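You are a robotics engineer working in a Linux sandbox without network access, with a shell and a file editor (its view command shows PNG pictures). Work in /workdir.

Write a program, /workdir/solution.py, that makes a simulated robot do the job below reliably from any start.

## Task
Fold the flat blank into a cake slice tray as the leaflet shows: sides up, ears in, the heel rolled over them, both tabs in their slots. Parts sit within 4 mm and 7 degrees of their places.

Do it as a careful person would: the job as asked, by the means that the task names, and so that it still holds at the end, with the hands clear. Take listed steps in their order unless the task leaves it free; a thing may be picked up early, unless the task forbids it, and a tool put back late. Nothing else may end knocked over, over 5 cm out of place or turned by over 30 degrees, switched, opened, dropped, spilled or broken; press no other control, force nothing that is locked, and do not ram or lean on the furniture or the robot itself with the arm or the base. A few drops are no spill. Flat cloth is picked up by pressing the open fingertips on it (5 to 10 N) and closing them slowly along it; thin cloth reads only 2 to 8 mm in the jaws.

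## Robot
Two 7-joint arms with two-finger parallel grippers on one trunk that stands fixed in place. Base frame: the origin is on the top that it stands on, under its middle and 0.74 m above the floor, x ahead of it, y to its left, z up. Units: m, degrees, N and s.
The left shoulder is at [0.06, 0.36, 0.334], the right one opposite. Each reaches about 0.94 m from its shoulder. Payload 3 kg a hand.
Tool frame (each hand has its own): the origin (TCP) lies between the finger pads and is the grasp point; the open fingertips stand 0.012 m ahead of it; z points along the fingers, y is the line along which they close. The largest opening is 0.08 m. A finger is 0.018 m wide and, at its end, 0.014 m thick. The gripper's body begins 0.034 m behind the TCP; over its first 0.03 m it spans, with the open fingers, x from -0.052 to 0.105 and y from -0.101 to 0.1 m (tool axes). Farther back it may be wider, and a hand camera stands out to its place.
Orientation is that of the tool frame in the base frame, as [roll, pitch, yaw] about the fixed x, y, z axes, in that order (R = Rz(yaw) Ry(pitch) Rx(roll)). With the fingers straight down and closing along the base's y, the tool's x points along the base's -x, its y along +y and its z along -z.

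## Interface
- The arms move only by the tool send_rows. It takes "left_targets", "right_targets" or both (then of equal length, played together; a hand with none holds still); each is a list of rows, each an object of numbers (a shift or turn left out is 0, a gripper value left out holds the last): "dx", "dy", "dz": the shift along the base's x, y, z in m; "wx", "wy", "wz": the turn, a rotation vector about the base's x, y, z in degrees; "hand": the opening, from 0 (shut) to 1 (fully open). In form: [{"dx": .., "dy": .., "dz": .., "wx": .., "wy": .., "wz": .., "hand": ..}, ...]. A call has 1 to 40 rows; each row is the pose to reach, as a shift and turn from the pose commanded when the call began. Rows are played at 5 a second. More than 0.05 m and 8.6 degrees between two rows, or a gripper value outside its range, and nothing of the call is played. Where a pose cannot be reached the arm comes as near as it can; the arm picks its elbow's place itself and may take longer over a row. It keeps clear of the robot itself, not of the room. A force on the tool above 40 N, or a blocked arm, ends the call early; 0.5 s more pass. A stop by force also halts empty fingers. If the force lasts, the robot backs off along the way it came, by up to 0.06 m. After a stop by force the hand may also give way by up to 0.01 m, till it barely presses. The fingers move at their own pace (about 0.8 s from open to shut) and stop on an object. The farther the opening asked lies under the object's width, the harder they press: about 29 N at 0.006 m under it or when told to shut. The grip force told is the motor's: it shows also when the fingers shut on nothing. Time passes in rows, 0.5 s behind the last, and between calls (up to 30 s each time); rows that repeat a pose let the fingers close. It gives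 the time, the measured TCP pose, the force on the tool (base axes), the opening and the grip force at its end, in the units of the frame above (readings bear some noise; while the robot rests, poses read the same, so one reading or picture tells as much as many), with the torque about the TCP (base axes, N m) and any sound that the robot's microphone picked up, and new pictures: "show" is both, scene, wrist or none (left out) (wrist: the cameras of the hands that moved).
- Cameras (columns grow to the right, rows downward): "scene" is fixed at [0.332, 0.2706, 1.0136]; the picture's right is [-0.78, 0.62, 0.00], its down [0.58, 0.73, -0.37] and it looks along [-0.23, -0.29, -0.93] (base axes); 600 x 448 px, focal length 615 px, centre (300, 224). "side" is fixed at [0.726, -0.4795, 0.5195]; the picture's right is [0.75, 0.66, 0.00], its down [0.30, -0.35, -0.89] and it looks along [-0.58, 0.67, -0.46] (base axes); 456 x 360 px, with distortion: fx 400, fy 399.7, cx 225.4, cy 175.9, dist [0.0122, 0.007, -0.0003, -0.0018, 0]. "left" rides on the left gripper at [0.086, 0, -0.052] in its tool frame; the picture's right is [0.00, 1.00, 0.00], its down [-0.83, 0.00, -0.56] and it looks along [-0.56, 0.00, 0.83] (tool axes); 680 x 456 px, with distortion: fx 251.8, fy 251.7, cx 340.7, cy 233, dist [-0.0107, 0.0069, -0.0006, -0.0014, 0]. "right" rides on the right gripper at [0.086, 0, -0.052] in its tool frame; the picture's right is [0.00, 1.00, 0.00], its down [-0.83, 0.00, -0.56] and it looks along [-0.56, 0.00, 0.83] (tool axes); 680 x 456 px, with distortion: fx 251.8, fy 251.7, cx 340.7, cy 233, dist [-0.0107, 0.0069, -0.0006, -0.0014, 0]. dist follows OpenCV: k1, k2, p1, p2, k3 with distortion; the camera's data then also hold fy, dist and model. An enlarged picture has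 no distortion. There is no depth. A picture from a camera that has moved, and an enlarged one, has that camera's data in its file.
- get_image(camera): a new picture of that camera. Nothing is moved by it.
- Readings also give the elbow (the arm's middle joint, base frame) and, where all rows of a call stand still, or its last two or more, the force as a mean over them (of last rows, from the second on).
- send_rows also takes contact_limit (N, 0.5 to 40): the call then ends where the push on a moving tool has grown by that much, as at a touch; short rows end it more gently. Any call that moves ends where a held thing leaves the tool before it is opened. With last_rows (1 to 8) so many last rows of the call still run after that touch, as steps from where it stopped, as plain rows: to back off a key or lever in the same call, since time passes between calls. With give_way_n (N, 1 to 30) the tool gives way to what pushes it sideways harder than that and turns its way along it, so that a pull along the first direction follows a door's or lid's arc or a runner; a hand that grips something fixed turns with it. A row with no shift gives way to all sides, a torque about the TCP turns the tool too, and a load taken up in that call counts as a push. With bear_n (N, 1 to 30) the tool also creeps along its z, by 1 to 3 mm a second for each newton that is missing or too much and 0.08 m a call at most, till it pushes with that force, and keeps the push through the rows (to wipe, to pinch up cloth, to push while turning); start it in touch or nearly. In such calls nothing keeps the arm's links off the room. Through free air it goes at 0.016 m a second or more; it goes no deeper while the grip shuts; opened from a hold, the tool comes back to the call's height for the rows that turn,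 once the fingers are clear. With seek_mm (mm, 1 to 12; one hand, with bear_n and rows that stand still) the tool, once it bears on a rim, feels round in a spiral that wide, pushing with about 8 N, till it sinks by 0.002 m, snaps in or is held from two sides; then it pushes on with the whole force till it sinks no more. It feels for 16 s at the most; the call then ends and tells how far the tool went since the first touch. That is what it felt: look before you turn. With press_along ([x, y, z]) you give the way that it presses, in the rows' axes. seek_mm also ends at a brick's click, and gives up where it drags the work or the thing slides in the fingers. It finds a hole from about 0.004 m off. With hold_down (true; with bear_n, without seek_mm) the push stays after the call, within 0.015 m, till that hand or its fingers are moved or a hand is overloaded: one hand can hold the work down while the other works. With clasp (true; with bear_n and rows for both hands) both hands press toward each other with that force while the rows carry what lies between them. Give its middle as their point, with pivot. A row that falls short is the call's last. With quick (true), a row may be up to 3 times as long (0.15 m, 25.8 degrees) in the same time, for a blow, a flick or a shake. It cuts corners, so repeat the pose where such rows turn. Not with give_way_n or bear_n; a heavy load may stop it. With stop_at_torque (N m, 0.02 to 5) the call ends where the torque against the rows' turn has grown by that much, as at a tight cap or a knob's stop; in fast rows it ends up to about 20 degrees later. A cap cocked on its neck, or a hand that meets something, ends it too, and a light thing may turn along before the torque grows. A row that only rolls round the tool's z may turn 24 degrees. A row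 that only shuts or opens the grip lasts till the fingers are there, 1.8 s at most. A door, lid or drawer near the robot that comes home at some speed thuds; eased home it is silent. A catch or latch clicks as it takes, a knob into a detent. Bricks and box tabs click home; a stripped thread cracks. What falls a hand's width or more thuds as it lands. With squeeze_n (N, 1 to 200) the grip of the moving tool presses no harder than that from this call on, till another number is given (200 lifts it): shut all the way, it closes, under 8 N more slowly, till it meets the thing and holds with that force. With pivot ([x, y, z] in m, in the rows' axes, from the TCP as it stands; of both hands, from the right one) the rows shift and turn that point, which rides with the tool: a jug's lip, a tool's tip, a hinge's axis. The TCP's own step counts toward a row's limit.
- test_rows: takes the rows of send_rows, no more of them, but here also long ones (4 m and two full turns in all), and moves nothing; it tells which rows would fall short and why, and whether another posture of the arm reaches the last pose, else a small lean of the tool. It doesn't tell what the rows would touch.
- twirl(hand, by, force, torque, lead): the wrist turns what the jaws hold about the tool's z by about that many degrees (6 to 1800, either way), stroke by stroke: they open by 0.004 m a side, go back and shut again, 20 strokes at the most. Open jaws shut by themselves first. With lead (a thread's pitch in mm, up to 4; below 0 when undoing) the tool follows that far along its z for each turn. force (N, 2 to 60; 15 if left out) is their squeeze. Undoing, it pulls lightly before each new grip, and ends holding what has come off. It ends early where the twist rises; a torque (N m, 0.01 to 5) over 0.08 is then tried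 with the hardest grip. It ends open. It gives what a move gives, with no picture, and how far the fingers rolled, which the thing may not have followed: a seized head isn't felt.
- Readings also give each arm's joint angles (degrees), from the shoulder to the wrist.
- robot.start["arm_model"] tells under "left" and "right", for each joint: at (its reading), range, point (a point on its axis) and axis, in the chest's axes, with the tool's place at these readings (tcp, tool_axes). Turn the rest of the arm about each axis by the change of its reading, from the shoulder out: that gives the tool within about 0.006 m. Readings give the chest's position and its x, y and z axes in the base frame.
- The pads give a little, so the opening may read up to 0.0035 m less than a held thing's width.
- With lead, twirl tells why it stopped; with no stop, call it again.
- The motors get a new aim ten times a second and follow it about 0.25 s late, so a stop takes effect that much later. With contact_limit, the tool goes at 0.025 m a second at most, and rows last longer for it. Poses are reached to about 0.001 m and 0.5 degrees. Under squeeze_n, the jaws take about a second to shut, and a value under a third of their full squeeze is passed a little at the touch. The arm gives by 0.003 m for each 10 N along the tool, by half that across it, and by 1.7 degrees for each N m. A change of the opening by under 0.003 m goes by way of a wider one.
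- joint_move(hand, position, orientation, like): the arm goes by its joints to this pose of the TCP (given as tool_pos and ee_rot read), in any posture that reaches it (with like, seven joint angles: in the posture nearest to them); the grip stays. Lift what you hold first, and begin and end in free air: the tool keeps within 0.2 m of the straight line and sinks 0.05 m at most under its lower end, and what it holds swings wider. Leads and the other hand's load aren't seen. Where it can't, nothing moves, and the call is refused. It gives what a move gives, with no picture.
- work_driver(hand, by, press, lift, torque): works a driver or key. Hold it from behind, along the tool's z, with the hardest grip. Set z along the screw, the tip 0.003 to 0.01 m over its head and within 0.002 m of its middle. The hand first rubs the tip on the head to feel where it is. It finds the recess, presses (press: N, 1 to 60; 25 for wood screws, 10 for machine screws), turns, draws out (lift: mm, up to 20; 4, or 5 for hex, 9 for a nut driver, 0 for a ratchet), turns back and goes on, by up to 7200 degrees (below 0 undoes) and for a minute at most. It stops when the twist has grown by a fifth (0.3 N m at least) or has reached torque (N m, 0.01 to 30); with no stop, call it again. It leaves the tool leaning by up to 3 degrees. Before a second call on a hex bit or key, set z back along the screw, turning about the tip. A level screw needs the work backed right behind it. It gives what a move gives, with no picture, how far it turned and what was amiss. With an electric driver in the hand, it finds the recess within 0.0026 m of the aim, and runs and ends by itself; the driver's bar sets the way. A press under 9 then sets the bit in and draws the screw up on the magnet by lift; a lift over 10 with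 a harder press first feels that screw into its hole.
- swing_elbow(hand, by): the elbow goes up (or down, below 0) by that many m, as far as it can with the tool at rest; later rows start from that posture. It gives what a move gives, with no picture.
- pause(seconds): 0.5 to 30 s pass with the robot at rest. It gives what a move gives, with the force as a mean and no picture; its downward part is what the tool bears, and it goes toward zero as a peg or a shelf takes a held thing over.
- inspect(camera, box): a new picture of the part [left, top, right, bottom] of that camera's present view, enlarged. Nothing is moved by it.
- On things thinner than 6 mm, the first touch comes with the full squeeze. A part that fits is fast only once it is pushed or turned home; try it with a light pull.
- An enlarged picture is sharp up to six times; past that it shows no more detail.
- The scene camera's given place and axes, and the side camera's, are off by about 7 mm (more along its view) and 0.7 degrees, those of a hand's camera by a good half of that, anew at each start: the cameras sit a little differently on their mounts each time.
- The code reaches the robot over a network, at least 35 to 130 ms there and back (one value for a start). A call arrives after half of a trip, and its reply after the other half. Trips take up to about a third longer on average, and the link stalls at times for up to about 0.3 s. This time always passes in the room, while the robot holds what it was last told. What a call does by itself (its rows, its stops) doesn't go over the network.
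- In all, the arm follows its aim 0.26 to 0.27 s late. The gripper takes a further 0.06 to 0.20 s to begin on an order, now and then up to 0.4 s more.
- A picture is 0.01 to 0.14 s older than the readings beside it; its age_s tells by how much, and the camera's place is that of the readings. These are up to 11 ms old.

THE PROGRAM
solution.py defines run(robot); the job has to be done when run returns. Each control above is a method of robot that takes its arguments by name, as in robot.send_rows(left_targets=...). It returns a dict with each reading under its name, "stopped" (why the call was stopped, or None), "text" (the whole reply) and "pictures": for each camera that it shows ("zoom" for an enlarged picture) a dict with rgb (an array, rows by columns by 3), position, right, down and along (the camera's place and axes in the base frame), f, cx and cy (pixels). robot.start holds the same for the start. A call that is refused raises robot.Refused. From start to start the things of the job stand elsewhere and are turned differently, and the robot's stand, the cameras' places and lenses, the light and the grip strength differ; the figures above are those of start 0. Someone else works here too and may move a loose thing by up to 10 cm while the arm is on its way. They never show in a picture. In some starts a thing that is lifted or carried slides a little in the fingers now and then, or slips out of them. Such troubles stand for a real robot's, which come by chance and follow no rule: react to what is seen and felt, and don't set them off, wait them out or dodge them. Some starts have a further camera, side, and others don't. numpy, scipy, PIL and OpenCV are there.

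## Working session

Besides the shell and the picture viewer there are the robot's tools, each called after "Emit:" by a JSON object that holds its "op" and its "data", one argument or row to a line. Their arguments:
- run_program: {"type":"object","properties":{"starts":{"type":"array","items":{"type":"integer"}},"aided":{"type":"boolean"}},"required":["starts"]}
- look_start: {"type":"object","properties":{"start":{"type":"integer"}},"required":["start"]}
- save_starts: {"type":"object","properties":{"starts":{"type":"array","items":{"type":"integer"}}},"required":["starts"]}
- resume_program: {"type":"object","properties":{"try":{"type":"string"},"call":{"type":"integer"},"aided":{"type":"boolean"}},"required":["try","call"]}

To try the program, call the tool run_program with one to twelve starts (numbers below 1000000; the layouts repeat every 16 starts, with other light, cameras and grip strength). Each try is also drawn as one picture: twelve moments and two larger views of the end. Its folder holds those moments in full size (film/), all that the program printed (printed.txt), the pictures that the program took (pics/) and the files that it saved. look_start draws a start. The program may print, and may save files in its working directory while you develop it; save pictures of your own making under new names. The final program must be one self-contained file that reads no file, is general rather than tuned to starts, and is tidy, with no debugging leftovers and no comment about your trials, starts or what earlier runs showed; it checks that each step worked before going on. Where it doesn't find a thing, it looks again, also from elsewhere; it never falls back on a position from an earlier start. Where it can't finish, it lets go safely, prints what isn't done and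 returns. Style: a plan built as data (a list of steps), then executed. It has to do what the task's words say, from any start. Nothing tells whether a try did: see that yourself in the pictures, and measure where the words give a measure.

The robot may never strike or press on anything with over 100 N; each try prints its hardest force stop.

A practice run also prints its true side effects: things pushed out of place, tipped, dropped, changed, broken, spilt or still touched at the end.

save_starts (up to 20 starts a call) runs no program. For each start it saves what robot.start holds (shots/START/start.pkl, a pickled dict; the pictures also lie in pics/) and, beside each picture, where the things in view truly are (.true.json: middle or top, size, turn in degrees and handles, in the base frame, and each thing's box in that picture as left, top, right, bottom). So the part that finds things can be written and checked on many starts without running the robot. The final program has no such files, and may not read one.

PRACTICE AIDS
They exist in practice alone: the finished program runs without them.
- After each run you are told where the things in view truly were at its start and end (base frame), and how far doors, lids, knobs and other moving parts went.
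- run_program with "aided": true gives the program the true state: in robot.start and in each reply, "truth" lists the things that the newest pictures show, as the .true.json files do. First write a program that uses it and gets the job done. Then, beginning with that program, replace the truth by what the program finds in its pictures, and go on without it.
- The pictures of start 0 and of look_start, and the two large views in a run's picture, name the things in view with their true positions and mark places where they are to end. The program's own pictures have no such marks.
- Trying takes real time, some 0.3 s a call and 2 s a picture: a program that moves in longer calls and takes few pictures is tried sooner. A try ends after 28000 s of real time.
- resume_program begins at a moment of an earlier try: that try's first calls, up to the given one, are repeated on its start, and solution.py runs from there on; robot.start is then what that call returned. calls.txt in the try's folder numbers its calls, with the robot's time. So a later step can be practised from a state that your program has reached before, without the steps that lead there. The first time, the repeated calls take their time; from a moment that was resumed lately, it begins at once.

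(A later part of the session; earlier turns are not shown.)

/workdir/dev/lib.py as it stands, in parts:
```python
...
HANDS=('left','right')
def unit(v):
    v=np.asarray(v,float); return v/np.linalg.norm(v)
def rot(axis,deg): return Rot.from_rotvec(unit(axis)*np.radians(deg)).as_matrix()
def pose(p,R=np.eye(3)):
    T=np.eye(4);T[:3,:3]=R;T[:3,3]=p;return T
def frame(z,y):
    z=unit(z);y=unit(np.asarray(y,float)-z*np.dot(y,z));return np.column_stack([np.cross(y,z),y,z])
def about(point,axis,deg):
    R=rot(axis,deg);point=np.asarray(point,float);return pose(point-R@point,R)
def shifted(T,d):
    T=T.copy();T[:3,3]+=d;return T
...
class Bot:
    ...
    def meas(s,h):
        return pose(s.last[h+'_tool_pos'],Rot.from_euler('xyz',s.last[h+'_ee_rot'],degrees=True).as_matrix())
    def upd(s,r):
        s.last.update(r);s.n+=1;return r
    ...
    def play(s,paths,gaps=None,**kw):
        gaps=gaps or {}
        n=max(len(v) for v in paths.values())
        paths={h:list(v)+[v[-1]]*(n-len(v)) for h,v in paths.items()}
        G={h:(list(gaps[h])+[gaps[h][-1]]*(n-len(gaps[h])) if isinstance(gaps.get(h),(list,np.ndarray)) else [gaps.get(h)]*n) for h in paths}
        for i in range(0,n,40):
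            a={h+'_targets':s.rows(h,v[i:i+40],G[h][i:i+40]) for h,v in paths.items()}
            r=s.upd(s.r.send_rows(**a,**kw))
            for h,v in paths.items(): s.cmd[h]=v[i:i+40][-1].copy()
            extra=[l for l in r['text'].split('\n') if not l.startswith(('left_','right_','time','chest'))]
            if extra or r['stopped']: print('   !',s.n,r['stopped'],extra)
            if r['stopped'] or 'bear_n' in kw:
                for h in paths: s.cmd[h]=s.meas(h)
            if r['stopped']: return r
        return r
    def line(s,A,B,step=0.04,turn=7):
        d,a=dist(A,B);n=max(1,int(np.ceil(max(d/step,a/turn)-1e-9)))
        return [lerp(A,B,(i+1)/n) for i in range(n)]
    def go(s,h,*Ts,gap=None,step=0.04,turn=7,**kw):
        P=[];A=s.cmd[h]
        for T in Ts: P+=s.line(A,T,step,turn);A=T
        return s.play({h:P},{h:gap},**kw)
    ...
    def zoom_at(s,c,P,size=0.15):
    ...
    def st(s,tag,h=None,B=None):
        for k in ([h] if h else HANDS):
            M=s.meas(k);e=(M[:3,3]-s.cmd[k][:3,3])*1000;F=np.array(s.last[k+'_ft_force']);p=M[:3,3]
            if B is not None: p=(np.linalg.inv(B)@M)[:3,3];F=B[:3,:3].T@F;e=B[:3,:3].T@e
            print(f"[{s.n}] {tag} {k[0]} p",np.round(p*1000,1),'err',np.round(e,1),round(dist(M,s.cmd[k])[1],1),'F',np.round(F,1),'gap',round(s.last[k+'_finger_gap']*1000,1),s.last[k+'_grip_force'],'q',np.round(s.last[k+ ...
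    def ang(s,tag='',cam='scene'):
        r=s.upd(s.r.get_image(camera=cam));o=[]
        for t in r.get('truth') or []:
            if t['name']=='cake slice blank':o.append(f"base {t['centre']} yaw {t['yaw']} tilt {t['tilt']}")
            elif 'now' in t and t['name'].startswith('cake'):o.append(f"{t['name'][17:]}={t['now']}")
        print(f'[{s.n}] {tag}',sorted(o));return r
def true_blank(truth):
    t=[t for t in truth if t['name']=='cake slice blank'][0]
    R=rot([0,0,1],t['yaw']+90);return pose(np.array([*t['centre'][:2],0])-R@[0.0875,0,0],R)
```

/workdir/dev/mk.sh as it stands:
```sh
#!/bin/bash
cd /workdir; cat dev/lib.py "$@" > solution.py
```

View /workdir/view/a.png

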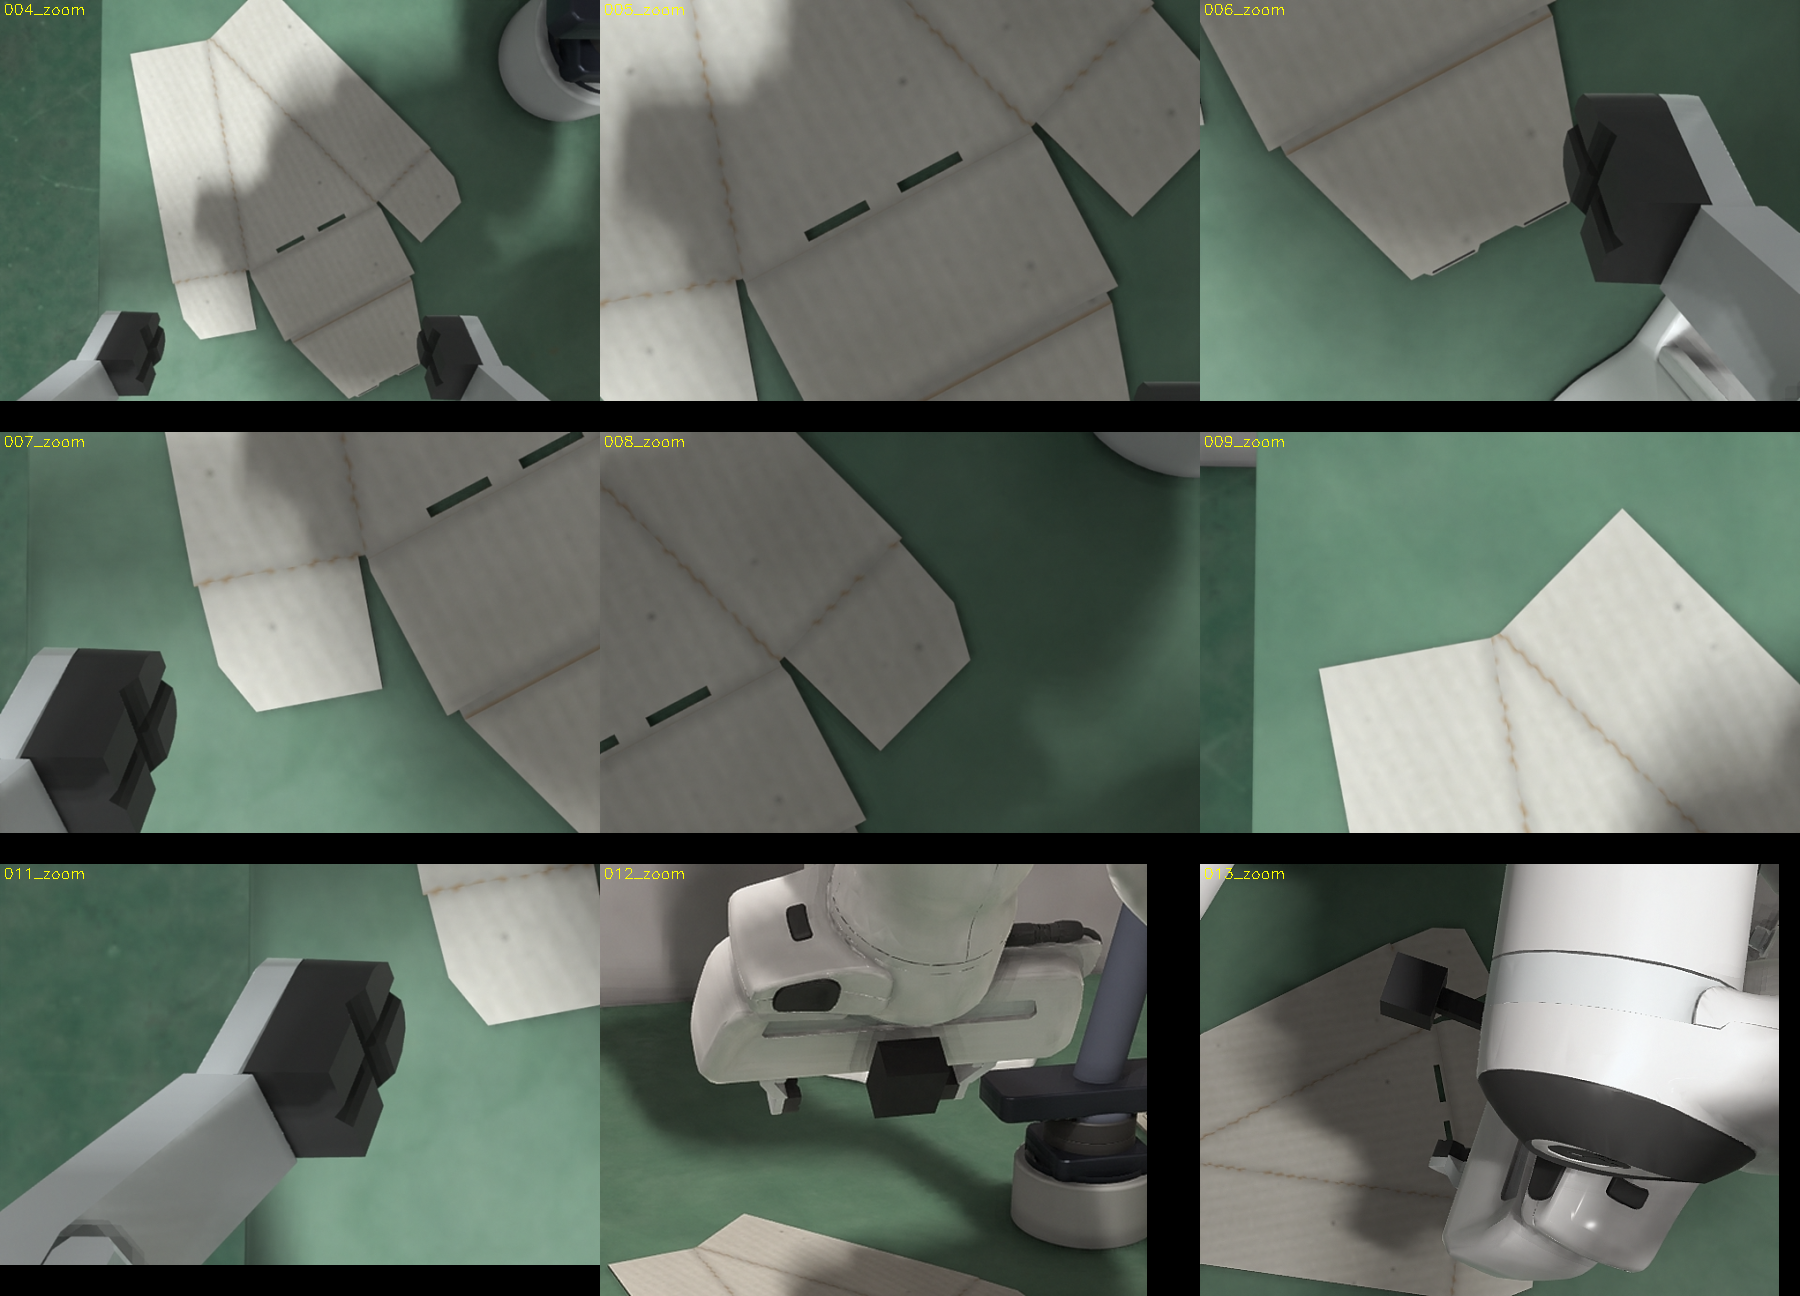

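```bash
cd /workdir; cat > dev/rect.py <<'EOF'
exec(open('/workdir/dev/lib.py').read())
import json
def load(f):
    p=json.load(open(f+'.json'));p={k:np.array(v) if isinstance(v,list) else v for k,v in p.items()};p['rgb']=cv2.imread(f+'.png')[:,:,::-1].copy();return p
def project(p,P):
    d=np.asarray(P)-p['position'];z=d@p['along'];x=d@p['right']/z;y=d@p['down']/z
    if 'dist' in p:
        k1,k2,p1,p2,k3=p['dist'];r=x*x+y*y;k=1+k1*r+k2*r*r+k3*r**3
        x,y=x*k+2*p1*x*y+p2*(r+2*x*x),y*k+p1*(r+2*y*y)+2*p2*x*y
    return np.stack([p['cx']+p['f']*x,p['cy']+p.get('fy',p['f'])*y],-1)
def rectify(p,B,u0,u1,v0,v1,res,z=0.0015):
    U,V=np.meshgrid(np.arange(u0,u1,res),np.arange(v1,v0,-res))
    P=np.stack([U,V,U*0+z],-1)@B[:3,:3].T+B[:3,3];m=project(p,P).astype(np.float32)
    return cv2.remap(p['rgb'],m[...,0],m[...,1],cv2.INTER_CUBIC)
EOF
python3 - <<'EOF'
exec(open('/workdir/dev/rect.py').read())
B=true_blank([dict(name='cake slice blank',centre=[0.233,0.068],yaw=-151)])
im=None
for n in ['002_right','004_zoom','009_zoom','007_zoom','008_zoom','006_zoom','005_zoom']:
    try: p=load('runs/003_start10/pics/'+n)
    except Exception as e: print(e);continue
    r=rectify(p,B,-0.135,0.205,-0.135,0.135,0.00025)
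    m=cv2.erode((r.sum(2)>0).astype(np.uint8),np.ones((9,9)))>0
    if im is None: im=r
    else: im[m]=r[m]
im=im[:,:,::-1].copy()
for u in range(-130,205,10):
    x=int((u+135)*4);cv2.line(im,(x,0),(x,1080),(255,0,0) if u%50==0 else (160,120,120),1) if u%50==0 else cv2.line(im,(x,0),(x,10),(255,255,255),1)
for v in range(-100,101,50):
    y=int((135-v)*4);cv2.line(im,(0,y),(1360,y),(255,0,0),1)
cv2.imwrite('view/a.png',im)
EOF
ls runs/003_start10/pics/*.png; cat runs/003_start10/calls.txt
```

```text
[Errno 2] No such file or directory: 'runs/003_start10/pics/002_right.json'
runs/003_start10/pics/000_left.png
runs/003_start10/pics/000_right.png
runs/003_start10/pics/000_scene.png
runs/003_start10/pics/000_side.png
runs/003_start10/pics/003_right.png
runs/003_start10/pics/004_zoom.png
runs/003_start10/pics/005_zoom.png
runs/003_start10/pics/006_zoom.png
runs/003_start10/pics/007_zoom.png
runs/003_start10/pics/008_zoom.png
runs/003_start10/pics/009_zoom.png
runs/003_start10/pics/011_zoom.png
runs/003_start10/pics/012_zoom.png
runs/003_start10/pics/013_zoom.png
1 0.1 s test_rows
2 4.5 s send_rows
3 4.6 s get_image
4 4.7 s inspect
5 4.8 s inspect
6 4.8 s inspect
7 4.9 s inspect
8 5.0 s inspect
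9 5.0 s inspect
10 5.1 s inspect
11 5.2 s inspect
12 5.2 s inspect
```

View /workdir/view/a.png

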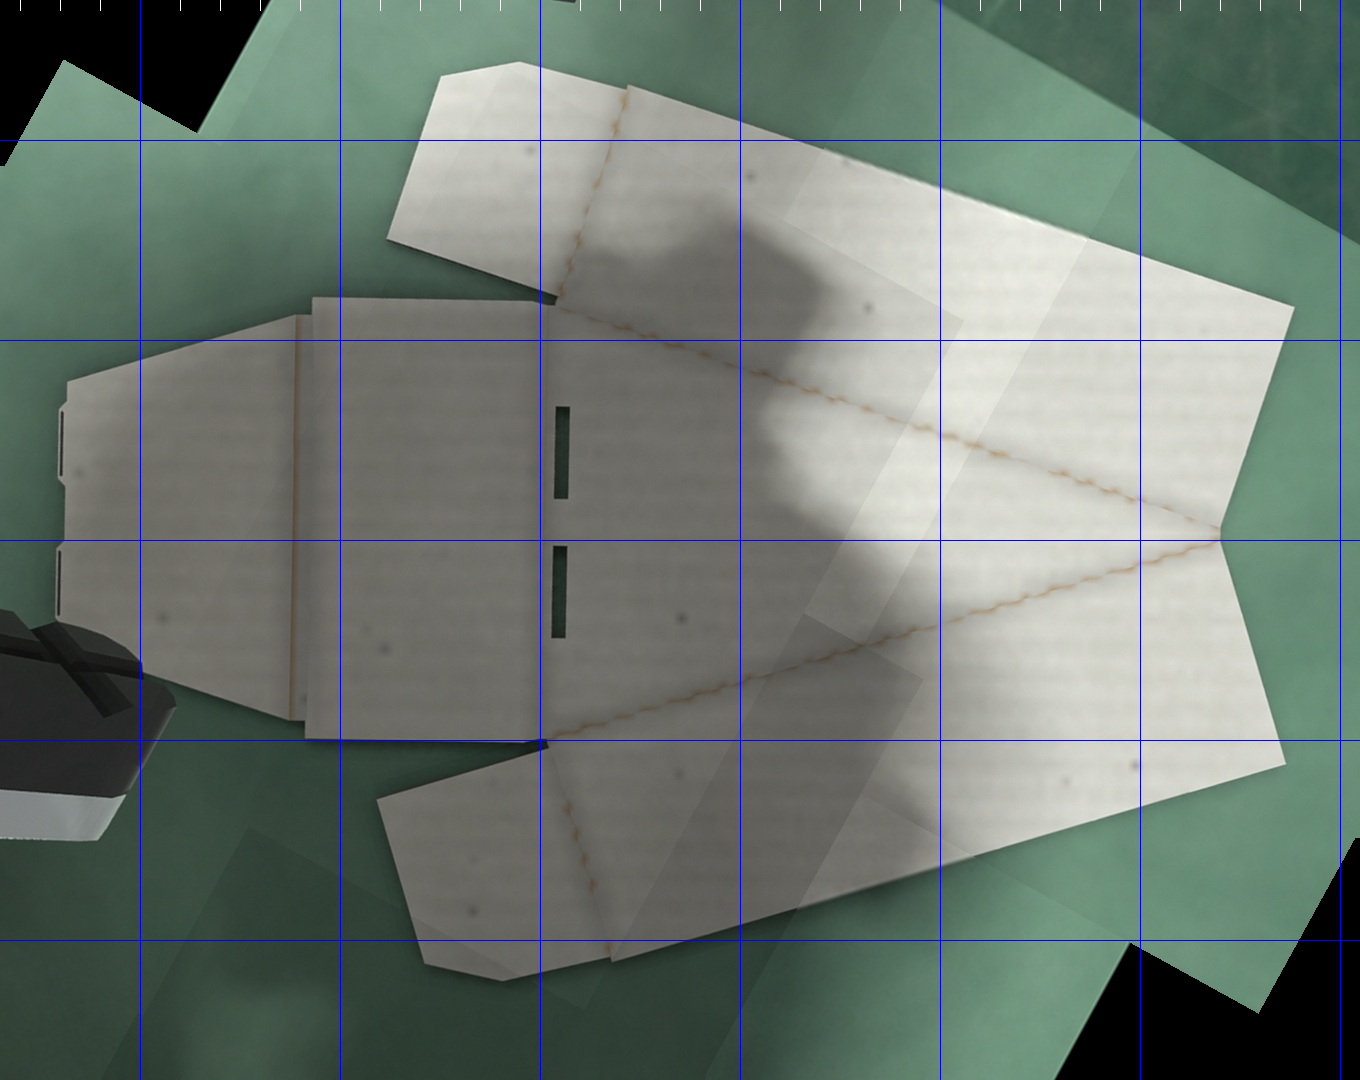

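```bash
cd /workdir; cat > dev/e2.py <<'EOF'
def run(robot):
    b=Bot(robot);B=true_blank(robot.start['truth'])
    a=np.radians(17.3)
    S=B@pose([0.0875,0.0288,0],rot([0,0,1],-17.3))@pose([-0.025,0,0])
    h='right'
    # tool y along S y (outward); camera toward the right arm's side
    R=S[:3,:3]@frame([0,0,-1],[0,-1,0]); print(R)
    def P(y,z,roll=0):
        return pose((S@[0,y,z,1])[:3],rot(S[:3,0],roll)@R)
    b.go(h,P(0.025,0.12),P(0.025,0.02,-1));b.st('above',h,S)
    # left camera watching from the heel
    eye=(S@[-0.25,0.06,0.10,1])[:3];look=unit((S@[0,0.03,0.01,1])[:3]-eye)
    b.go(h,P(0.025,0.005,-1),step=0.002,contact_limit=3);b.st('touch',h,S);print(b.last[h+'_wrist_torque'])
    z=b.meas(h)[2,3]
    b.go(h,P(0.025,z-0.002,-1));b.st('press',h,S);print(S[:3,:3].T@b.last[h+'_wrist_torque'])
    b.zoom_at('side',S[:3,3],0.25)
    b.play({h:[b.cmd[h]]*8},{h:0.0},squeeze_n=6);b.st('squeeze',h,S);print(S[:3,:3].T@b.last[h+'_wrist_torque'])
    b.zoom_at('side',S[:3,3],0.25)
    g=b.last[h+'_finger_gap'];C=b.cmd[h].copy()
    piv=(S@[0,0.025-g/2-0.014,0.0015,1])[:3]
    for r in (3,6,10,15,20):
        b.go(h,about(piv,S[:3,0],r)@C,turn=1.5);b.st(f'roll{r}',h,S);print(S[:3,:3].T@b.last[h+'_wrist_torque']);b.ang('',h)
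    b.zoom_at('side',S[:3,3],0.25)
    b.play({h:[b.cmd[h]]*5},{h:0.08});b.ang('open',h)
    b.go(h,shifted(b.cmd[h],[0,0,0.1]));b.ang('up',h)
EOF
dev/mk.sh dev/e2.py
```

```text
(no output)
```

Emit:
{"op": "run_program", "data": {
  "starts": [10],
  "aided": true
}}

```text
start 10: the program ran to its end; ended at 25 s after 21 calls; force stops 0; side effects: none; picture: runs/004_start10/film.png
truly, at the start (base frame, m): cake slice blank middle [0.233, 0.068, 0.001], turned -151.0 degrees; cake slice blank left side middle [0.289, 0.086, 0.001], turned to -0.0 degrees (shut 90.0, open 0.0); cake slice blank left ear middle [0.266, 0.197, 0.001], turned to -0.0 degrees (shut 107.0, open 0.0); letter k block middle [0.23, 0.58, 0.012], turned 98.0 degrees; cake slice blank right side middle [0.188, 0.031, 0.001], turned to -0.0 degrees (shut 90.0, open 0.0)
truly, at the end (base frame, m): cake slice blank middle [0.159, 0.058, 0.001], turned -156.0 degrees; cake slice blank left side middle [0.216, 0.072, 0.001], turned to -0.0 degrees (shut 90.0, open 0.0); cake slice blank left ear middle [0.203, 0.184, 0.001], turned to 0.7 degrees (shut 107.0, open 0.0); cake slice blank heel wall middle [0.112, 0.166, 0.001], turned to 0.0 degrees (shut 90.0, open 0.0); cake slice blank right side middle [0.111, 0.025, 0.001], turned to 0.0 degrees (shut 90.0, open 0.0); cake slice blank wall top middle [0.099, 0.195, 0.001], turned to 0.0 degrees (shut 90.0, open 0.0); cake slice blank inner wall middle [0.087, 0.223, 0.001], turned to 0.0 degrees (shut 90.0, open 0.0); cake slice blank right ear middle [0.037, 0.111, 0.001], turned to 0.0 degrees (shut 107.0, open 0.0); letter k block middle [0.23, 0.58, 0.012], turned 98.0 degrees
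truly, parts that move: cake slice blank left side turns from 90 (shut) to 0 (open) degrees: -0 at the start, -0.1 to -0 on the way, -0 at the end; cake slice blank left ear turns from 107 (shut) to 0 (open) degrees: -0 at the start, -0 to 0.7 on the way, 0.7 at the end; cake slice blank right side turns from 90 (shut) to 0 (open) degrees: -0 at the start, -0 to 0.1 on the way, 0 at the end; cake slice blank heel wall turns from 90 (shut) to 0 (open) degrees: -0 at the start, -0 to -0 on the way, 0 at the end; cake slice blank wall top turns from 90 (shut) to 0 (open) degrees: -0 at the start, -0 to -0 on the way, 0 at the end; cake slice blank right ear turns from 107 (shut) to 0 (open) degrees: -0 at the start, -0 to -0 on the way, 0 at the end; cake slice blank inner wall turns from 90 (shut) to 0 (open) degrees: -0 at the start, -0 to -0 on the way, 0 at the end
ow a turn about the tool's z of: [190.0, -220.0]"]
[7] roll3 r p [-0.5 24.3 14.4] err [-0.5 -0.2  2. ] 0.4 F [0.6 1.2 7.2] gap 0.2 15.1 q [ 49  32  13 130 -27  18 -16]
[-0.0257 -0.0253 -0.01  ]
[8]  ['base [0.203, 0.061, 0.001] yaw -150.0 tilt 0', 'heel wall=0.0', 'inner wall=0.0', 'left ear=0.5', 'left side=-0.0', 'right ear=0.0', 'right side=0.1', 'wall top=0.0']
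   ! 9 None ["right joints allow a turn about the tool's z of: [190.0, -220.0]"]
[9] roll6 r p [-0.4 23.5 14.4] err [-0.4 -0.4  1.3] 0.5 F [1.  0.6 8.1] gap 0.2 15.7 q [ 53  32   9 131 -31  16 -11]
[-0.0983 -0.0307 -0.03  ]
[10]  ['base [0.203, 0.061, 0.001] yaw -150.0 tilt 0', 'heel wall=0.0', 'inner wall=0.0', 'left ear=0.5', 'left side=-0.0', 'right ear=0.0', 'right side=0.1', 'wall top=0.0']
   ! 11 None ["right joints allow a turn about the tool's z of: [190.0, -220.0]"]
[11] roll10 r p [-0.2 22.5 15.5] err [-0.2 -0.5  1.5] 0.4 F [-1.   0.6  6.7] gap 0.2 15.5 q [ 60  31   3 132 -36  14  -4]
[-0.0922 -0.0013 -0.09  ]
[12]  ['base [0.203, 0.061, 0.001] yaw -150.0 tilt 0', 'heel wall=0.0', 'inner wall=0.0', 'left ear=0.5', 'left side=-0.0', 'right ear=0.0', 'right side=0.1', 'wall top=0.0']
   ! 13 None ["right joints allow a turn about the tool's z of: [190.0, -230.0]"]
[13] roll15 r p [-0.4 21.1 16.5] err [-0.4 -0.8  1.5] 0.4 F [-0.1  1.2  5.6] gap 0.2 15.6 q [ 69  31  -6 133 -44  11   5]
[-0.0432 -0.0115 -0.03  ]
[14]  ['base [0.203, 0.061, 0.001] yaw -150.0 tilt 0', 'heel wall=0.0', 'inner wall=0.0', 'left ear=0.5', 'left side=-0.0', 'right ear=0.0', 'right side=0.1', 'wall top=0.0']
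   ! 15 None ["right joints allow a turn about the tool's z of: [180.0, -240.0]"]
[15] roll20 r p [-0.1 19.9 17.2] err [-0.1 -0.7  1.3] 0.2 F [ 0.1 -0.6  5.9] gap 0.2 14.9 q [ 80  32 -16 133 -52   9  16]
[-0.0392  0.0081 -0.02  ]
[16]  ['base [0.203, 0.06, 0.001] yaw -150.0 tilt 0', 'heel wall=0.0', 'inner wall=0.0', 'left ear=0.5', 'left side=-0.0', 'right ear=0.0', 'right side=0.1', 'wall top=0.0']
   ! 18 None ["right joints allow a turn about the tool's z of: [180.0, -240.0]"]
[19] open ['base [0.164, 0.061, 0.001] yaw -156.0 tilt 0', 'heel wall=0.0', 'inner wall=0.0', 'left ear=0.7', 'left side=0.0', 'right ear=0.0', 'right side=0.0', 'wall top=0.0']
   ! 20 None ["right joints allow a turn about the tool's z of: [180.0, -220.0]"]
[21] up ['base [0.159, 0.058, 0.001] yaw -156.0 tilt 0', 'heel wall=0.0', 'inner wall=0.0', 'left ear=0.7', 'left side=-0.0', 'right ear=0.0', 'right side=0.0', 'wall top=0.0']
```

```bash
cd /workdir; sed -i "s/'time','chest'))/'time','chest','right joints','left joints'))/" dev/lib.py; grep -v 'joints allow' runs/004_start10/printed.txt | head -14; dev/m.py last 3 500 zoom
```

```text
[[ 0.2028 -0.9792  0.    ]
 [-0.9792 -0.2028  0.    ]
 [ 0.      0.     -1.    ]]
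[1] above r p [ 0.4 24.2 20.9] err [ 0.4 -0.8  0.9] 0.3 F [-0.4 -0.6 -0.1] gap 80.2 0.1 q [ 45  32  17 130 -24  22 -20]
[2] touch r p [ 0.1 25.2 13.7] err [0. 0. 0.] 0.0 F [-0.8  1.1  0.3] gap 80.2 0.1 q [ 45  33  17 129 -24  21 -20]
[0.03, 0.0, 0.02]
[3] press r p [ 0.2 25.4 13.4] err [0.2 0.4 1.7] 0.3 F [ 1.3 -0.9  5.9] gap 80.1 0.1 q [ 45  33  17 129 -24  21 -20]
[ 0.0702 -0.0554 -0.21  ]
[5] squeeze r p [-0.7 25.  14.2] err [-0.7  0.   2.5] 0.5 F [-0.4  2.5  7.8] gap 0.2 15.2 q [ 45  33  17 130 -24  20 -19]
[ 0.0392 -0.0081 -0.05  ]
[7] roll3 r p [-0.5 24.3 14.4] err [-0.5 -0.2  2. ] 0.4 F [0.6 1.2 7.2] gap 0.2 15.1 q [ 49  32  13 130 -27  18 -16]
[-0.0257 -0.0253 -0.01  ]
[8]  ['base [0.203, 0.061, 0.001] yaw -150.0 tilt 0', 'heel wall=0.0', 'inner wall=0.0', 'left ear=0.5', 'left side=-0.0', 'right ear=0.0', 'right side=0.1', 'wall top=0.0']
[9] roll6 r p [-0.4 23.5 14.4] err [-0.4 -0.4  1.3] 0.5 F [1.  0.6 8.1] gap 0.2 15.7 q [ 53  32   9 131 -31  16 -11]
/workdir/runs/004_start10 ['005_zoom.png', '008_zoom.png', '020_zoom.png']
```

View /workdir/view/a.png

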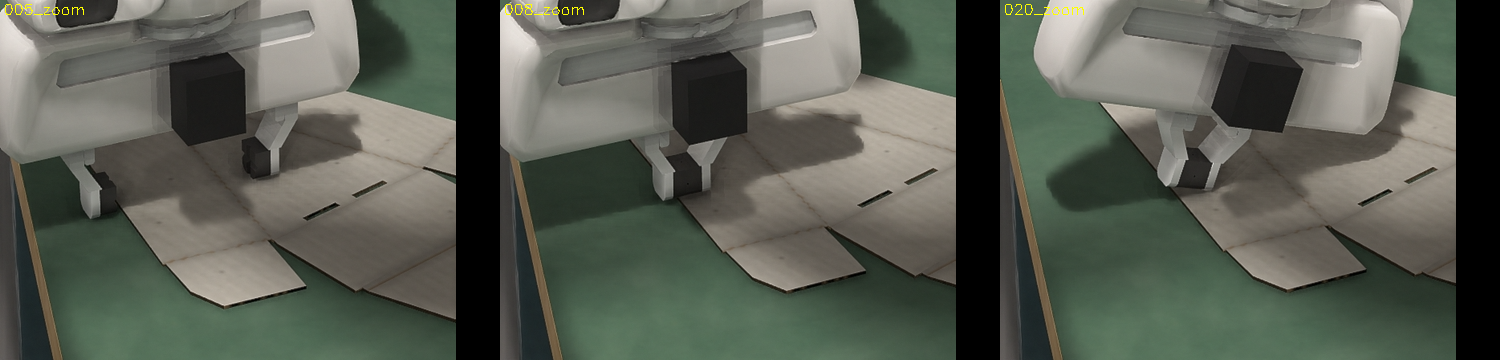

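```bash
cd /workdir; cat > dev/e2.py <<'EOF'
def run(robot):
    b=Bot(robot);B=true_blank(robot.start['truth'])
    S=B@pose([0.0875,0.0288,0],rot([0,0,1],-17.3))@pose([-0.025,0,0])
    h='right'
    R=S[:3,:3]@frame([0,0,-1],[0,-1,0])
    def P(y,z,roll=0):
        return pose((S@[0,y,z,1])[:3],rot(S[:3,0],roll)@R)
    def st(t):
        b.st(t,h,S);M=np.linalg.inv(S)@b.meas(h);print('      tq',S[:3,:3].T@b.last[h+'_wrist_torque'],'roll',round(np.degrees(np.arcsin(-M[2,1])),2))
    b.go(h,P(0.022,0.12),P(0.022,0.02,-1));st('above')
    b.go(h,P(0.022,0.0105,-0.5),step=0.003);st('press')
    b.go(h,P(0.022,0.007,0.3),step=0.003);st('press')
    b.play({h:[b.cmd[h]]*8},{h:0.072});st('squeeze')
    b.zoom_at('side',S[:3,3],0.25)
    g=b.last[h+'_finger_gap'];C=b.cmd[h].copy()
    piv=(S@[0,0.022-g/2-0.014,-0.004,1])[:3]
    for r in (2,4,7,10,15,20):
        b.go(h,about(piv,S[:3,0],r)@C,turn=1.5);st(f'roll{r}');b.ang('',h)
    b.zoom_at('side',S[:3,3],0.25)
    b.play({h:[b.cmd[h]]*5},{h:0.08});b.ang('open',h)
    b.go(h,shifted(b.cmd[h],[0,0,0.1]));b.ang('up',h)
EOF
python3 - <<'EOF'
s=open('/workdir/dev/lib.py').read()
s=s.replace("""o.append(f"{t['name'][17:]}={t['now']}")""","""o.append(f"{''.join(w[0] for w in t['name'][17:].split()).upper()}={t['now']}")""").replace("print(f'[{s.n}] {tag}',sorted(o))","print(f'[{s.n}] {tag}',' '.join(sorted(o)))")
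open('/workdir/dev/lib.py','w').write(s)
EOF
dev/mk.sh dev/e2.py
```

```text
(no output)
```

Emit:
{"op": "run_program", "data": {
  "starts": [10],
  "aided": true
}}

```text
start 10: the program ran to its end; ended at 21 s after 22 calls; force stops 0; side effects: none; picture: runs/005_start10/film.png
truly, at the start (base frame, m): cake slice blank middle [0.233, 0.068, 0.001], turned -151.0 degrees; cake slice blank left side middle [0.289, 0.086, 0.001], turned to -0.0 degrees (shut 90.0, open 0.0); cake slice blank left ear middle [0.266, 0.197, 0.001], turned to -0.0 degrees (shut 107.0, open 0.0); letter k block middle [0.23, 0.58, 0.012], turned 98.0 degrees; cake slice blank right side middle [0.188, 0.031, 0.001], turned to -0.0 degrees (shut 90.0, open 0.0)
truly, at the end (base frame, m): cake slice blank middle [0.227, 0.066, 0.001], turned -152.0 degrees; cake slice blank left side middle [0.282, 0.085, 0.001], turned to 0.6 degrees (shut 90.0, open 0.0); cake slice blank left ear middle [0.26, 0.196, 0.001], turned to 0.0 degrees (shut 107.0, open 0.0); cake slice blank heel wall middle [0.171, 0.17, 0.001], turned to 0.1 degrees (shut 90.0, open 0.0); cake slice blank right side middle [0.181, 0.03, 0.001], turned to 0.2 degrees (shut 90.0, open 0.0); cake slice blank wall top middle [0.155, 0.198, 0.001], turned to -0.0 degrees (shut 90.0, open 0.0); cake slice blank right ear middle [0.101, 0.109, 0.001], turned to -0.0 degrees (shut 107.0, open 0.0); cake slice blank inner wall middle [0.141, 0.225, 0.001], turned to -0.0 degrees (shut 90.0, open 0.0); letter k block middle [0.23, 0.58, 0.012], turned 98.0 degrees
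truly, parts that move: cake slice blank left side turns from 90 (shut) to 0 (open) degrees: -0 at the start, -0 to 0.7 on the way, 0.6 at the end; cake slice blank left ear turns from 107 (shut) to 0 (open) degrees: -0 at the start, -0 to -0 on the way, 0 at the end; cake slice blank right side turns from 90 (shut) to 0 (open) degrees: -0 at the start, -0 to 0.2 on the way, 0.2 at the end; cake slice blank heel wall turns from 90 (shut) to 0 (open) degrees: -0 at the start, -0 to 0.1 on the way, 0.1 at the end; cake slice blank wall top turns from 90 (shut) to 0 (open) degrees: -0 at the start, -0 to -0 on the way, -0 at the end; cake slice blank right ear turns from 107 (shut) to 0 (open) degrees: -0 at the start, -0 to -0 on the way, -0 at the end; cake slice blank inner wall turns from 90 (shut) to 0 (open) degrees: -0 at the start, -0 to -0 on the way, -0 at the end
[1] above r p [-0.4 21.3 20.8] err [-0.4 -0.7  0.8] 0.2 F [-0.6 -1.  -0.1] gap 80.2 0.1 q [ 45  32  17 130 -24  21 -20]
      tq [-0.0081 -0.0392 -0.06  ] roll -0.9
[2] press r p [-0.1 22.6 13.6] err [-0.1  0.6  3.1] 0.4 F [ 1.8 -1.1  6.7] gap 80.2 0.1 q [ 45  33  17 130 -24  21 -19]
      tq [-0.3451  0.0102  0.07  ] roll -0.8
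[3] press r p [-0.2 22.6 13.3] err [-0.2  0.6  6.3] 1.1 F [ 5.1 -1.  16.2] gap 80.2 0.1 q [ 45  33  17 130 -24  20 -19]
      tq [-0.7338 -0.0421  0.23  ] roll -0.8
[4] squeeze r p [-0.8 23.3 13.6] err [-0.8  1.3  6.6] 1.0 F [ 3.4 -0.4 15.5] gap 72.1 0.1 q [ 46  33  16 130 -25  21 -19]
      tq [-0.5947 -0.0607  0.17  ] roll -0.7
[6] roll2 r p [-1.  22.7 15.1] err [-1.   1.2  6.4] 0.8 F [ 2.1  1.4 14.3] gap 71.9 0.1 q [ 48  32  14 130 -27  19 -16]
      tq [-0.6396 -0.0309  0.05  ] roll 1.6
[7]  HW=0.1 IW=-0.0 LE=0.0 LS=0.7 RE=-0.0 RS=0.1 WT=-0.0 base [0.23, 0.067, 0.001] yaw -152.0 tilt 0
[8] roll4 r p [-0.7 22.2 16.4] err [-0.7  1.1  5.9] 0.9 F [ 0.6  1.9 13.9] gap 71.6 0.0 q [ 51  32  11 131 -29  17 -13]
      tq [-0.6102 -0.037   0.03  ] roll 3.6
[9]  HW=0.1 IW=-0.0 LE=0.0 LS=0.7 RE=-0.0 RS=0.1 WT=-0.0 base [0.23, 0.067, 0.001] yaw -152.0 tilt 0
[10] roll7 r p [-1.  21.2 18.2] err [-1.   0.9  5.2] 1.1 F [ 1.1  1.6 12.1] gap 71.6 0.1 q [ 55  31   7 132 -33  15  -9]
      tq [-0.5278 -0.0337  0.06  ] roll 6.3
[11]  HW=0.1 IW=-0.0 LE=0.0 LS=0.7 RE=-0.0 RS=0.1 WT=-0.0 base [0.23, 0.067, 0.001] yaw -152.0 tilt 0
[12] roll10 r p [-0.6 20.  21.2] err [-0.6  0.7  5.7] 0.8 F [-0.   1.8 10.9] gap 71.5 0.1 q [ 61  30   2 133 -37  14  -3]
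      tq [-0.4805 -0.0026 -0.01  ] roll 9.6
[13]  HW=0.1 IW=-0.0 LE=0.0 LS=0.7 RE=-0.0 RS=0.0 WT=-0.0 base [0.23, 0.067, 0.001] yaw -152.0 tilt 0
[14] roll15 r p [-0.6 18.  25.3] err [-0.6  0.5  5.7] 0.8 F [-0.2  1.6 11. ] gap 71.5 0.1 q [ 71  29  -7 134 -45  11   7]
      tq [-0.463  -0.0165 -0.06  ] roll 14.6
[15]  HW=0.1 IW=-0.0 LE=0.0 LS=0.7 RE=-0.0 RS=0.0 WT=-0.0 base [0.23, 0.067, 0.001] yaw -152.0 tilt 0
[16] roll20 r p [-0.6 15.7 29. ] err [-0.6  0.5  5.5] 0.6 F [-1.1  1.6 14.5] gap 71.2 0.1 q [ 82  30 -18 134 -52   9  16]
      tq [-0.5629 -0.006  -0.03  ] roll 19.8
[17]  HW=0.1 IW=-0.0 LE=0.0 LS=0.7 RE=-0.0 RS=0.0 WT=-0.0 base [0.23, 0.067, 0.001] yaw -152.0 tilt 0
[20] open HW=0.1 IW=-0.0 LE=0.0 LS=0.6 RE=-0.0 RS=0.2 WT=-0.0 base [0.227, 0.067, 0.001] yaw -151.0 tilt 0
[22] up HW=0.1 IW=-0.0 LE=0.0 LS=0.6 RE=-0.0 RS=0.2 WT=-0.0 base [0.227, 0.066, 0.001] yaw -152.0 tilt 0
```

```bash
cd /workdir; cat > dev/e3.py <<'EOF'
def run(robot):
    b=Bot(robot);B=true_blank(robot.start['truth'])
    S=B@pose([0.0875,0.0288,0],rot([0,0,1],-17.3))
    RA=S[:3,:3]@frame([0,0,-1],[-1,0,0]);RB=S[:3,:3]@frame([0,0,-1],[1,0,0])
    print(RA,RB)
    def A(z): return pose((S@[-0.055,-0.03,z,1])[:3],rot(S[:3,0],20)@rot([0,0,1],-30)@RA)
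    def P(y,z): return pose((S@[0.04,y+0.009,z+0.012,1])[:3],RB)
    b.go('left',A(0.15),gap=0.0);b.go('left',A(0.025));b.st('A','left',S)
    b.go('left',A(0.012),step=0.003);b.st('A','left',S)
    b.go('right',P(0.07,0.25),P(0.064,0.01),gap=0.0);b.st('B','right',S)
    b.go('right',P(0.064,-0.002),step=0.002);b.st('B','right',S)
    z=b.meas('right')[2,3]-0.012;print('table',z)
    z+=0.0001
    b.go('right',P(0.064,z));b.st('B','right',S)
    b.go('right',P(0.0565,z),step=0.002);b.st('push',None,S)
    for i in range(2):
        b.upd(robot.pause(seconds=1));b.st('wait',None,S)
    b.ang('','right')
    b.zoom_at('side',S[:3,3],0.3)
    r=0.0555
    for a in (3,6,10,15,20,30):
        b.go('right',P(r*np.cos(np.radians(a)),z+r*np.sin(np.radians(a))),step=0.002);b.st(f'a{a}','right',S);b.ang('','right')
    b.zoom_at('side',S[:3,3],0.3)
    b.go('right',P(0.07,z+0.03));b.ang('','right')
EOF
dev/mk.sh dev/e3.py
```

```text
(no output)
```

Emit:
{"op": "run_program", "data": {
  "starts": [10],
  "aided": true
}}

```text
start 10: the program ran to its end; ended at 28 s after 26 calls; force stops 0; side effects: none; picture: runs/006_start10/film.png
truly, at the start (base frame, m): cake slice blank middle [0.233, 0.068, 0.001], turned -151.0 degrees; cake slice blank left side middle [0.289, 0.086, 0.001], turned to -0.0 degrees (shut 90.0, open 0.0); cake slice blank left ear middle [0.266, 0.197, 0.001], turned to -0.0 degrees (shut 107.0, open 0.0); letter k block middle [0.23, 0.58, 0.012], turned 98.0 degrees; cake slice blank right side middle [0.188, 0.031, 0.001], turned to -0.0 degrees (shut 90.0, open 0.0)
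truly, at the end (base frame, m): cake slice blank middle [0.233, 0.068, 0.001], turned -151.0 degrees; cake slice blank left ear middle [0.266, 0.197, 0.001], turned to -0.0 degrees (shut 107.0, open 0.0); cake slice blank left side middle [0.289, 0.086, 0.001], turned to -0.0 degrees (shut 90.0, open 0.0); cake slice blank heel wall middle [0.177, 0.171, 0.001], turned to -0.0 degrees (shut 90.0, open 0.0); cake slice blank wall top middle [0.161, 0.199, 0.001], turned to -0.0 degrees (shut 90.0, open 0.0); cake slice blank inner wall middle [0.147, 0.225, 0.001], turned to -0.0 degrees (shut 90.0, open 0.0); cake slice blank right side middle [0.188, 0.031, 0.001], turned to -0.0 degrees (shut 90.0, open 0.0); cake slice blank right ear middle [0.107, 0.11, 0.001], turned to -0.0 degrees (shut 107.0, open 0.0); letter k block middle [0.23, 0.58, 0.012], turned 98.0 degrees; letter y block middle [0.15, 0.59, 0.012], turned -87.0 degrees
truly, parts that move: cake slice blank left side turns from 90 (shut) to 0 (open) degrees: -0 at the start, -0 to -0 on the way, -0 at the end; cake slice blank left ear turns from 107 (shut) to 0 (open) degrees: -0 at the start, -0 to -0 on the way, -0 at the end; cake slice blank right side turns from 90 (shut) to 0 (open) degrees: -0 at the start, -0 to -0 on the way, -0 at the end; cake slice blank heel wall turns from 90 (shut) to 0 (open) degrees: -0 at the start, -0 to -0 on the way, -0 at the end; cake slice blank wall top turns from 90 (shut) to 0 (open) degrees: -0 at the start, -0 to -0 on the way, -0 at the end; cake slice blank inner wall turns from 90 (shut) to 0 (open) degrees: -0 at the start, -0 to -0 on the way, -0 at the end; cake slice blank right ear turns from 107 (shut) to 0 (open) degrees: -0 at the start, -0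 to -0 on the way, -0 at the end
 43.1] 58.2 F [-0.1 -0.4 -0.2] gap 0.0 30.1 q [ 131   60 -100  122   59   82  119]
[9] wait l p [-130.3   87.6  179.2] err [-75.3 117.6 167.2] 8.9 F [ 0.7 -0.5  0. ] gap 0.0 29.9 q [-22 -98  85 174  86  85 -28]
[9] wait r p [ 74.3 132.8 286.5] err [34.3 67.3 43.1] 58.2 F [-0.2  0.1 -0.2] gap 0.0 30.1 q [ 131   60 -100  122   59   82  119]
[10]  HW=-0.0 IW=-0.0 LE=-0.0 LS=-0.0 RE=-0.0 RS=-0.0 WT=-0.0 base [0.233, 0.068, 0.001] yaw -151.0 tilt 0
   ! 12 None ['stops so far: 1']
[12] a3 r p [ 74.1 132.5 289.7] err [34.1 68.1 43.4] 58.2 F [-0.5  0.3 -0.3] gap 0.0 30.1 q [ 131   61 -101  122   60   83  119]
[13]  HW=-0.0 IW=-0.0 LE=-0.0 LS=-0.0 RE=-0.0 RS=-0.0 WT=-0.0 base [0.233, 0.068, 0.001] yaw -151.0 tilt 0
   ! 14 None ['stops so far: 1']
[14] a6 r p [ 74.3 132.6 292. ] err [34.3 68.4 42.8] 58.2 F [-1.  -0.4 -0.6] gap 0.0 30.5 q [ 131   61 -101  122   60   83  119]
[15]  HW=-0.0 IW=-0.0 LE=-0.0 LS=-0.0 RE=-0.0 RS=-0.0 WT=-0.0 base [0.233, 0.068, 0.001] yaw -151.0 tilt 0
   ! 16 None ['stops so far: 1']
[16] a10 r p [ 74.4 132.6 295.8] err [34.4 68.9 42.8] 58.2 F [ 0.2 -0.6  0.4] gap 0.0 30.6 q [ 131   61 -101  121   59   84  119]
[17]  HW=-0.0 IW=-0.0 LE=-0.0 LS=-0.0 RE=-0.0 RS=-0.0 WT=-0.0 base [0.233, 0.068, 0.001] yaw -151.0 tilt 0
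   ! 18 None ["right hand out of reach, approached as far as the arm can: row 2 (row 2: the arm would meet the robot's body; short by 0.003 m and 0.0 degrees)", 'stops so far: 1']
[18] a15 r p [ 74.5 132.7 295.7] err [34.5 70.  37.9] 58.2 F [ 0.7 -0.1 -0.3] gap 0.0 30.1 q [ 131   61 -101  121   59   84  119]
[19]  HW=-0.0 IW=-0.0 LE=-0.0 LS=-0.0 RE=-0.0 RS=-0.0 WT=-0.0 base [0.233, 0.068, 0.001] yaw -151.0 tilt 0
   ! 20 None ["right hand out of reach, approached as far as the arm can: row 2 (row 2: the arm would meet the robot's body; short by 0.004 m and 0.0 degrees)", 'stops so far: 1']
[20] a20 r p [ 74.5 132.7 295.7] err [34.5 71.5 33.3] 58.2 F [-0.3  1.   0.8] gap 0.0 30.9 q [ 131   61 -101  121   59   84  119]
[21]  HW=-0.0 IW=-0.0 LE=-0.0 LS=-0.0 RE=-0.0 RS=-0.0 WT=-0.0 base [0.233, 0.068, 0.001] yaw -151.0 tilt 0
   ! 22 None ['stops so far: 1']
[22] a30 r p [ 74.8 128.  304. ] err [34.8 70.9 32.9] 58.2 F [-0.6  0.7 -0.9] gap 0.0 30.0 q [ 132   61 -103  121   59   85  119]
[23]  HW=-0.0 IW=-0.0 LE=-0.0 LS=-0.0 RE=-0.0 RS=-0.0 WT=-0.0 base [0.233, 0.068, 0.001] yaw -151.0 tilt 0
   ! 25 None ['stops so far: 1']
[26]  HW=-0.0 IW=-0.0 LE=-0.0 LS=-0.0 RE=-0.0 RS=-0.0 WT=-0.0 base [0.233, 0.068, 0.001] yaw -151.0 tilt 0
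```

```bash
cd /workdir; head -16 runs/006_start10/printed.txt | cut -c1-420
cat > dev/kin.py <<'EOF'
class Arm:
    """Product-of-exponentials model of one arm, re-based to zero joint angles."""
    def __init__(s,m,chest):
        s.at=np.radians(m['at']);s.lo,s.hi=np.radians(np.array(m['range']).T)
        s.pt=np.array(m['point'])+chest;s.ax=np.array([unit(a) for a in m['axis']])
        s.T0=pose(np.array(m['tcp'])+chest,Rot.from_matrix(np.array(m['tool_axes']).T).as_matrix())
        s.K=np.array([[[0,-a[2],a[1]],[a[2],0,-a[0]],[-a[1],a[0],0]] for a in s.ax]);s.K2=s.K@s.K
    def links(s,q):
        d=(q-s.at)[:,None,None];R=np.eye(3)+np.sin(d)*s.K+(1-np.cos(d))*s.K2
        E=np.zeros((7,4,4));E[:,:3,:3]=R;E[:,:3,3]=s.pt-np.einsum('nij,nj->ni',R,s.pt);E[:,3,3]=1
        for i in range(1,7):E[i]=E[i-1]@E[i]
        return E
    def fk(s,q): return s.links(q)[6]@s.T0
    def jac(s,q):
        E=s.links(q);T=E[6]@s.T0
        a=np.einsum('nij,nj->ni',E[:,:3,:3],s.ax);p=np.einsum('nij,nj->ni',E[:,:3,:3],s.pt)+E[:,:3,3]
        return T,np.vstack([np.cross(a,T[:3,3]-p).T,a.T]),p,a
EOF
python3 - <<'EOF'
exec(open('/workdir/dev/lib.py').read());exec(open('/workdir/dev/kin.py').read())
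import pickle
s=pickle.load(open('shots/10/start.pkl','rb'))
for h in HANDS:
    A=Arm(s['arm_model'][h],np.array(s['chest position']))
    T,J,p,a=A.jac(np.zeros(7));print(h);print(np.hstack([p,a]));print(T)
EOF
```

```text
[[-0.9792 -0.2028  0.    ]
 [-0.2028  0.9792  0.    ]
 [ 0.      0.     -1.    ]] [[ 0.9792  0.2028  0.    ]
 [ 0.2028 -0.9792  0.    ]
 [ 0.      0.     -1.    ]]
   ! 1 stopped in row 10 (left hand): the arm was blocked; the commanded pose is now the measured one ['left hand out of reach, approached as far as the arm can: row 9 (row 9: joint 2, 4 at its end (1 is at the shoulder); short by 0.029 m and 2.0 degrees)', 'the left upper arm leant on something, up to 23 N', 'stops so far: 1', 'stopped in row 10 (left hand): the arm was blocked; the commanded pose is now the measure
   ! 2 None ['left hand out of reach, approached as far as the arm can: row 1 (row 1: joint 2, 4 at its end (1 is at the shoulder); short by 0.031 m and 1.0 degrees)', 'stops so far: 1']
[2] A l p [-132.4   86.9  190.8] err [-77.4 116.9 165.8] 8.9 F [-1.  -0.4  0.9] gap 0.0 30.3 q [-23 -99  82 174  83  85 -28]
   ! 3 None ['stops so far: 1']
[3] A l p [-130.2   87.6  179.2] err [-75.2 117.6 167.2] 8.9 F [-0.4 -0.  -0.6] gap 0.0 30.8 q [-22 -98  85 174  86  85 -28]
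   ! 4 None ["right hand out of reach, approached as far as the arm can: row 17 (row 17: the arm would meet the robot's body; short by 0.005 m and 4.0 degrees)", 'stops so far: 1']
[4] B r p [ 74.9 140.5 255.3] err [ 34.9  67.5 233.3] 58.1 F [-0.4 -0.6 -0.4] gap 0.0 30.0 q [130  58 -95 123  60  77 119]
   ! 5 None ['stops so far: 1']
[5] B r p [ 75.1 140.3 243.3] err [ 35.1  67.3 233.3] 58.2 F [0.  0.  0.3] gap 0.0 30.0 q [129  59 -94 123  61  76 118]
table 0.23129999999999998
   ! 6 None ["right hand out of reach, approached as far as the arm can: row 2 (row 2: the arm would meet the robot's body; short by 0.034 m and 0.0 degrees)", 'stops so far: 1']
left
[[ 0.0601  0.3602  0.3341  0.      0.     -1.    ]
 [ 0.0601  0.3602  0.3341  0.      1.      0.    ]
 [ 0.06    0.3602  0.6501  0.0001 -0.     -1.    ]
 [ 0.1426  0.3602  0.6502  0.      1.      0.    ]
 [ 0.06    0.3602  1.0342  0.0002  0.     -1.    ]
 [ 0.06    0.3602  1.0342  0.0001  1.      0.0001]
 [-0.028   0.3602  1.1412  0.0001  0.0001 -1.    ]]
[[ 1.      0.0002 -0.0001 -0.028 ]
 [-0.0002  1.     -0.0001  0.3602]
 [ 0.0001  0.0001  1.      1.2412]
 [ 0.      0.      0.      1.    ]]
right
[[ 0.0601 -0.3598  0.3341  0.      0.      1.    ]
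 [ 0.0601 -0.3598  0.3341  0.      1.      0.    ]
 [ 0.0601 -0.3598  0.6501 -0.0001 -0.      1.    ]
 [ 0.1426 -0.3598  0.6502 -0.      1.      0.    ]
 [ 0.0601 -0.3598  1.0342 -0.     -0.      1.    ]
 [ 0.0601 -0.3598  1.0342 -0.      1.     -0.    ]
 [-0.028  -0.3598  1.1412 -0.      0.      1.    ]]
[[ 1.     -0.     -0.     -0.028 ]
 [ 0.      1.      0.     -0.3598]
 [ 0.     -0.      1.      1.2412]
 [ 0.      0.      0.      1.    ]]
```

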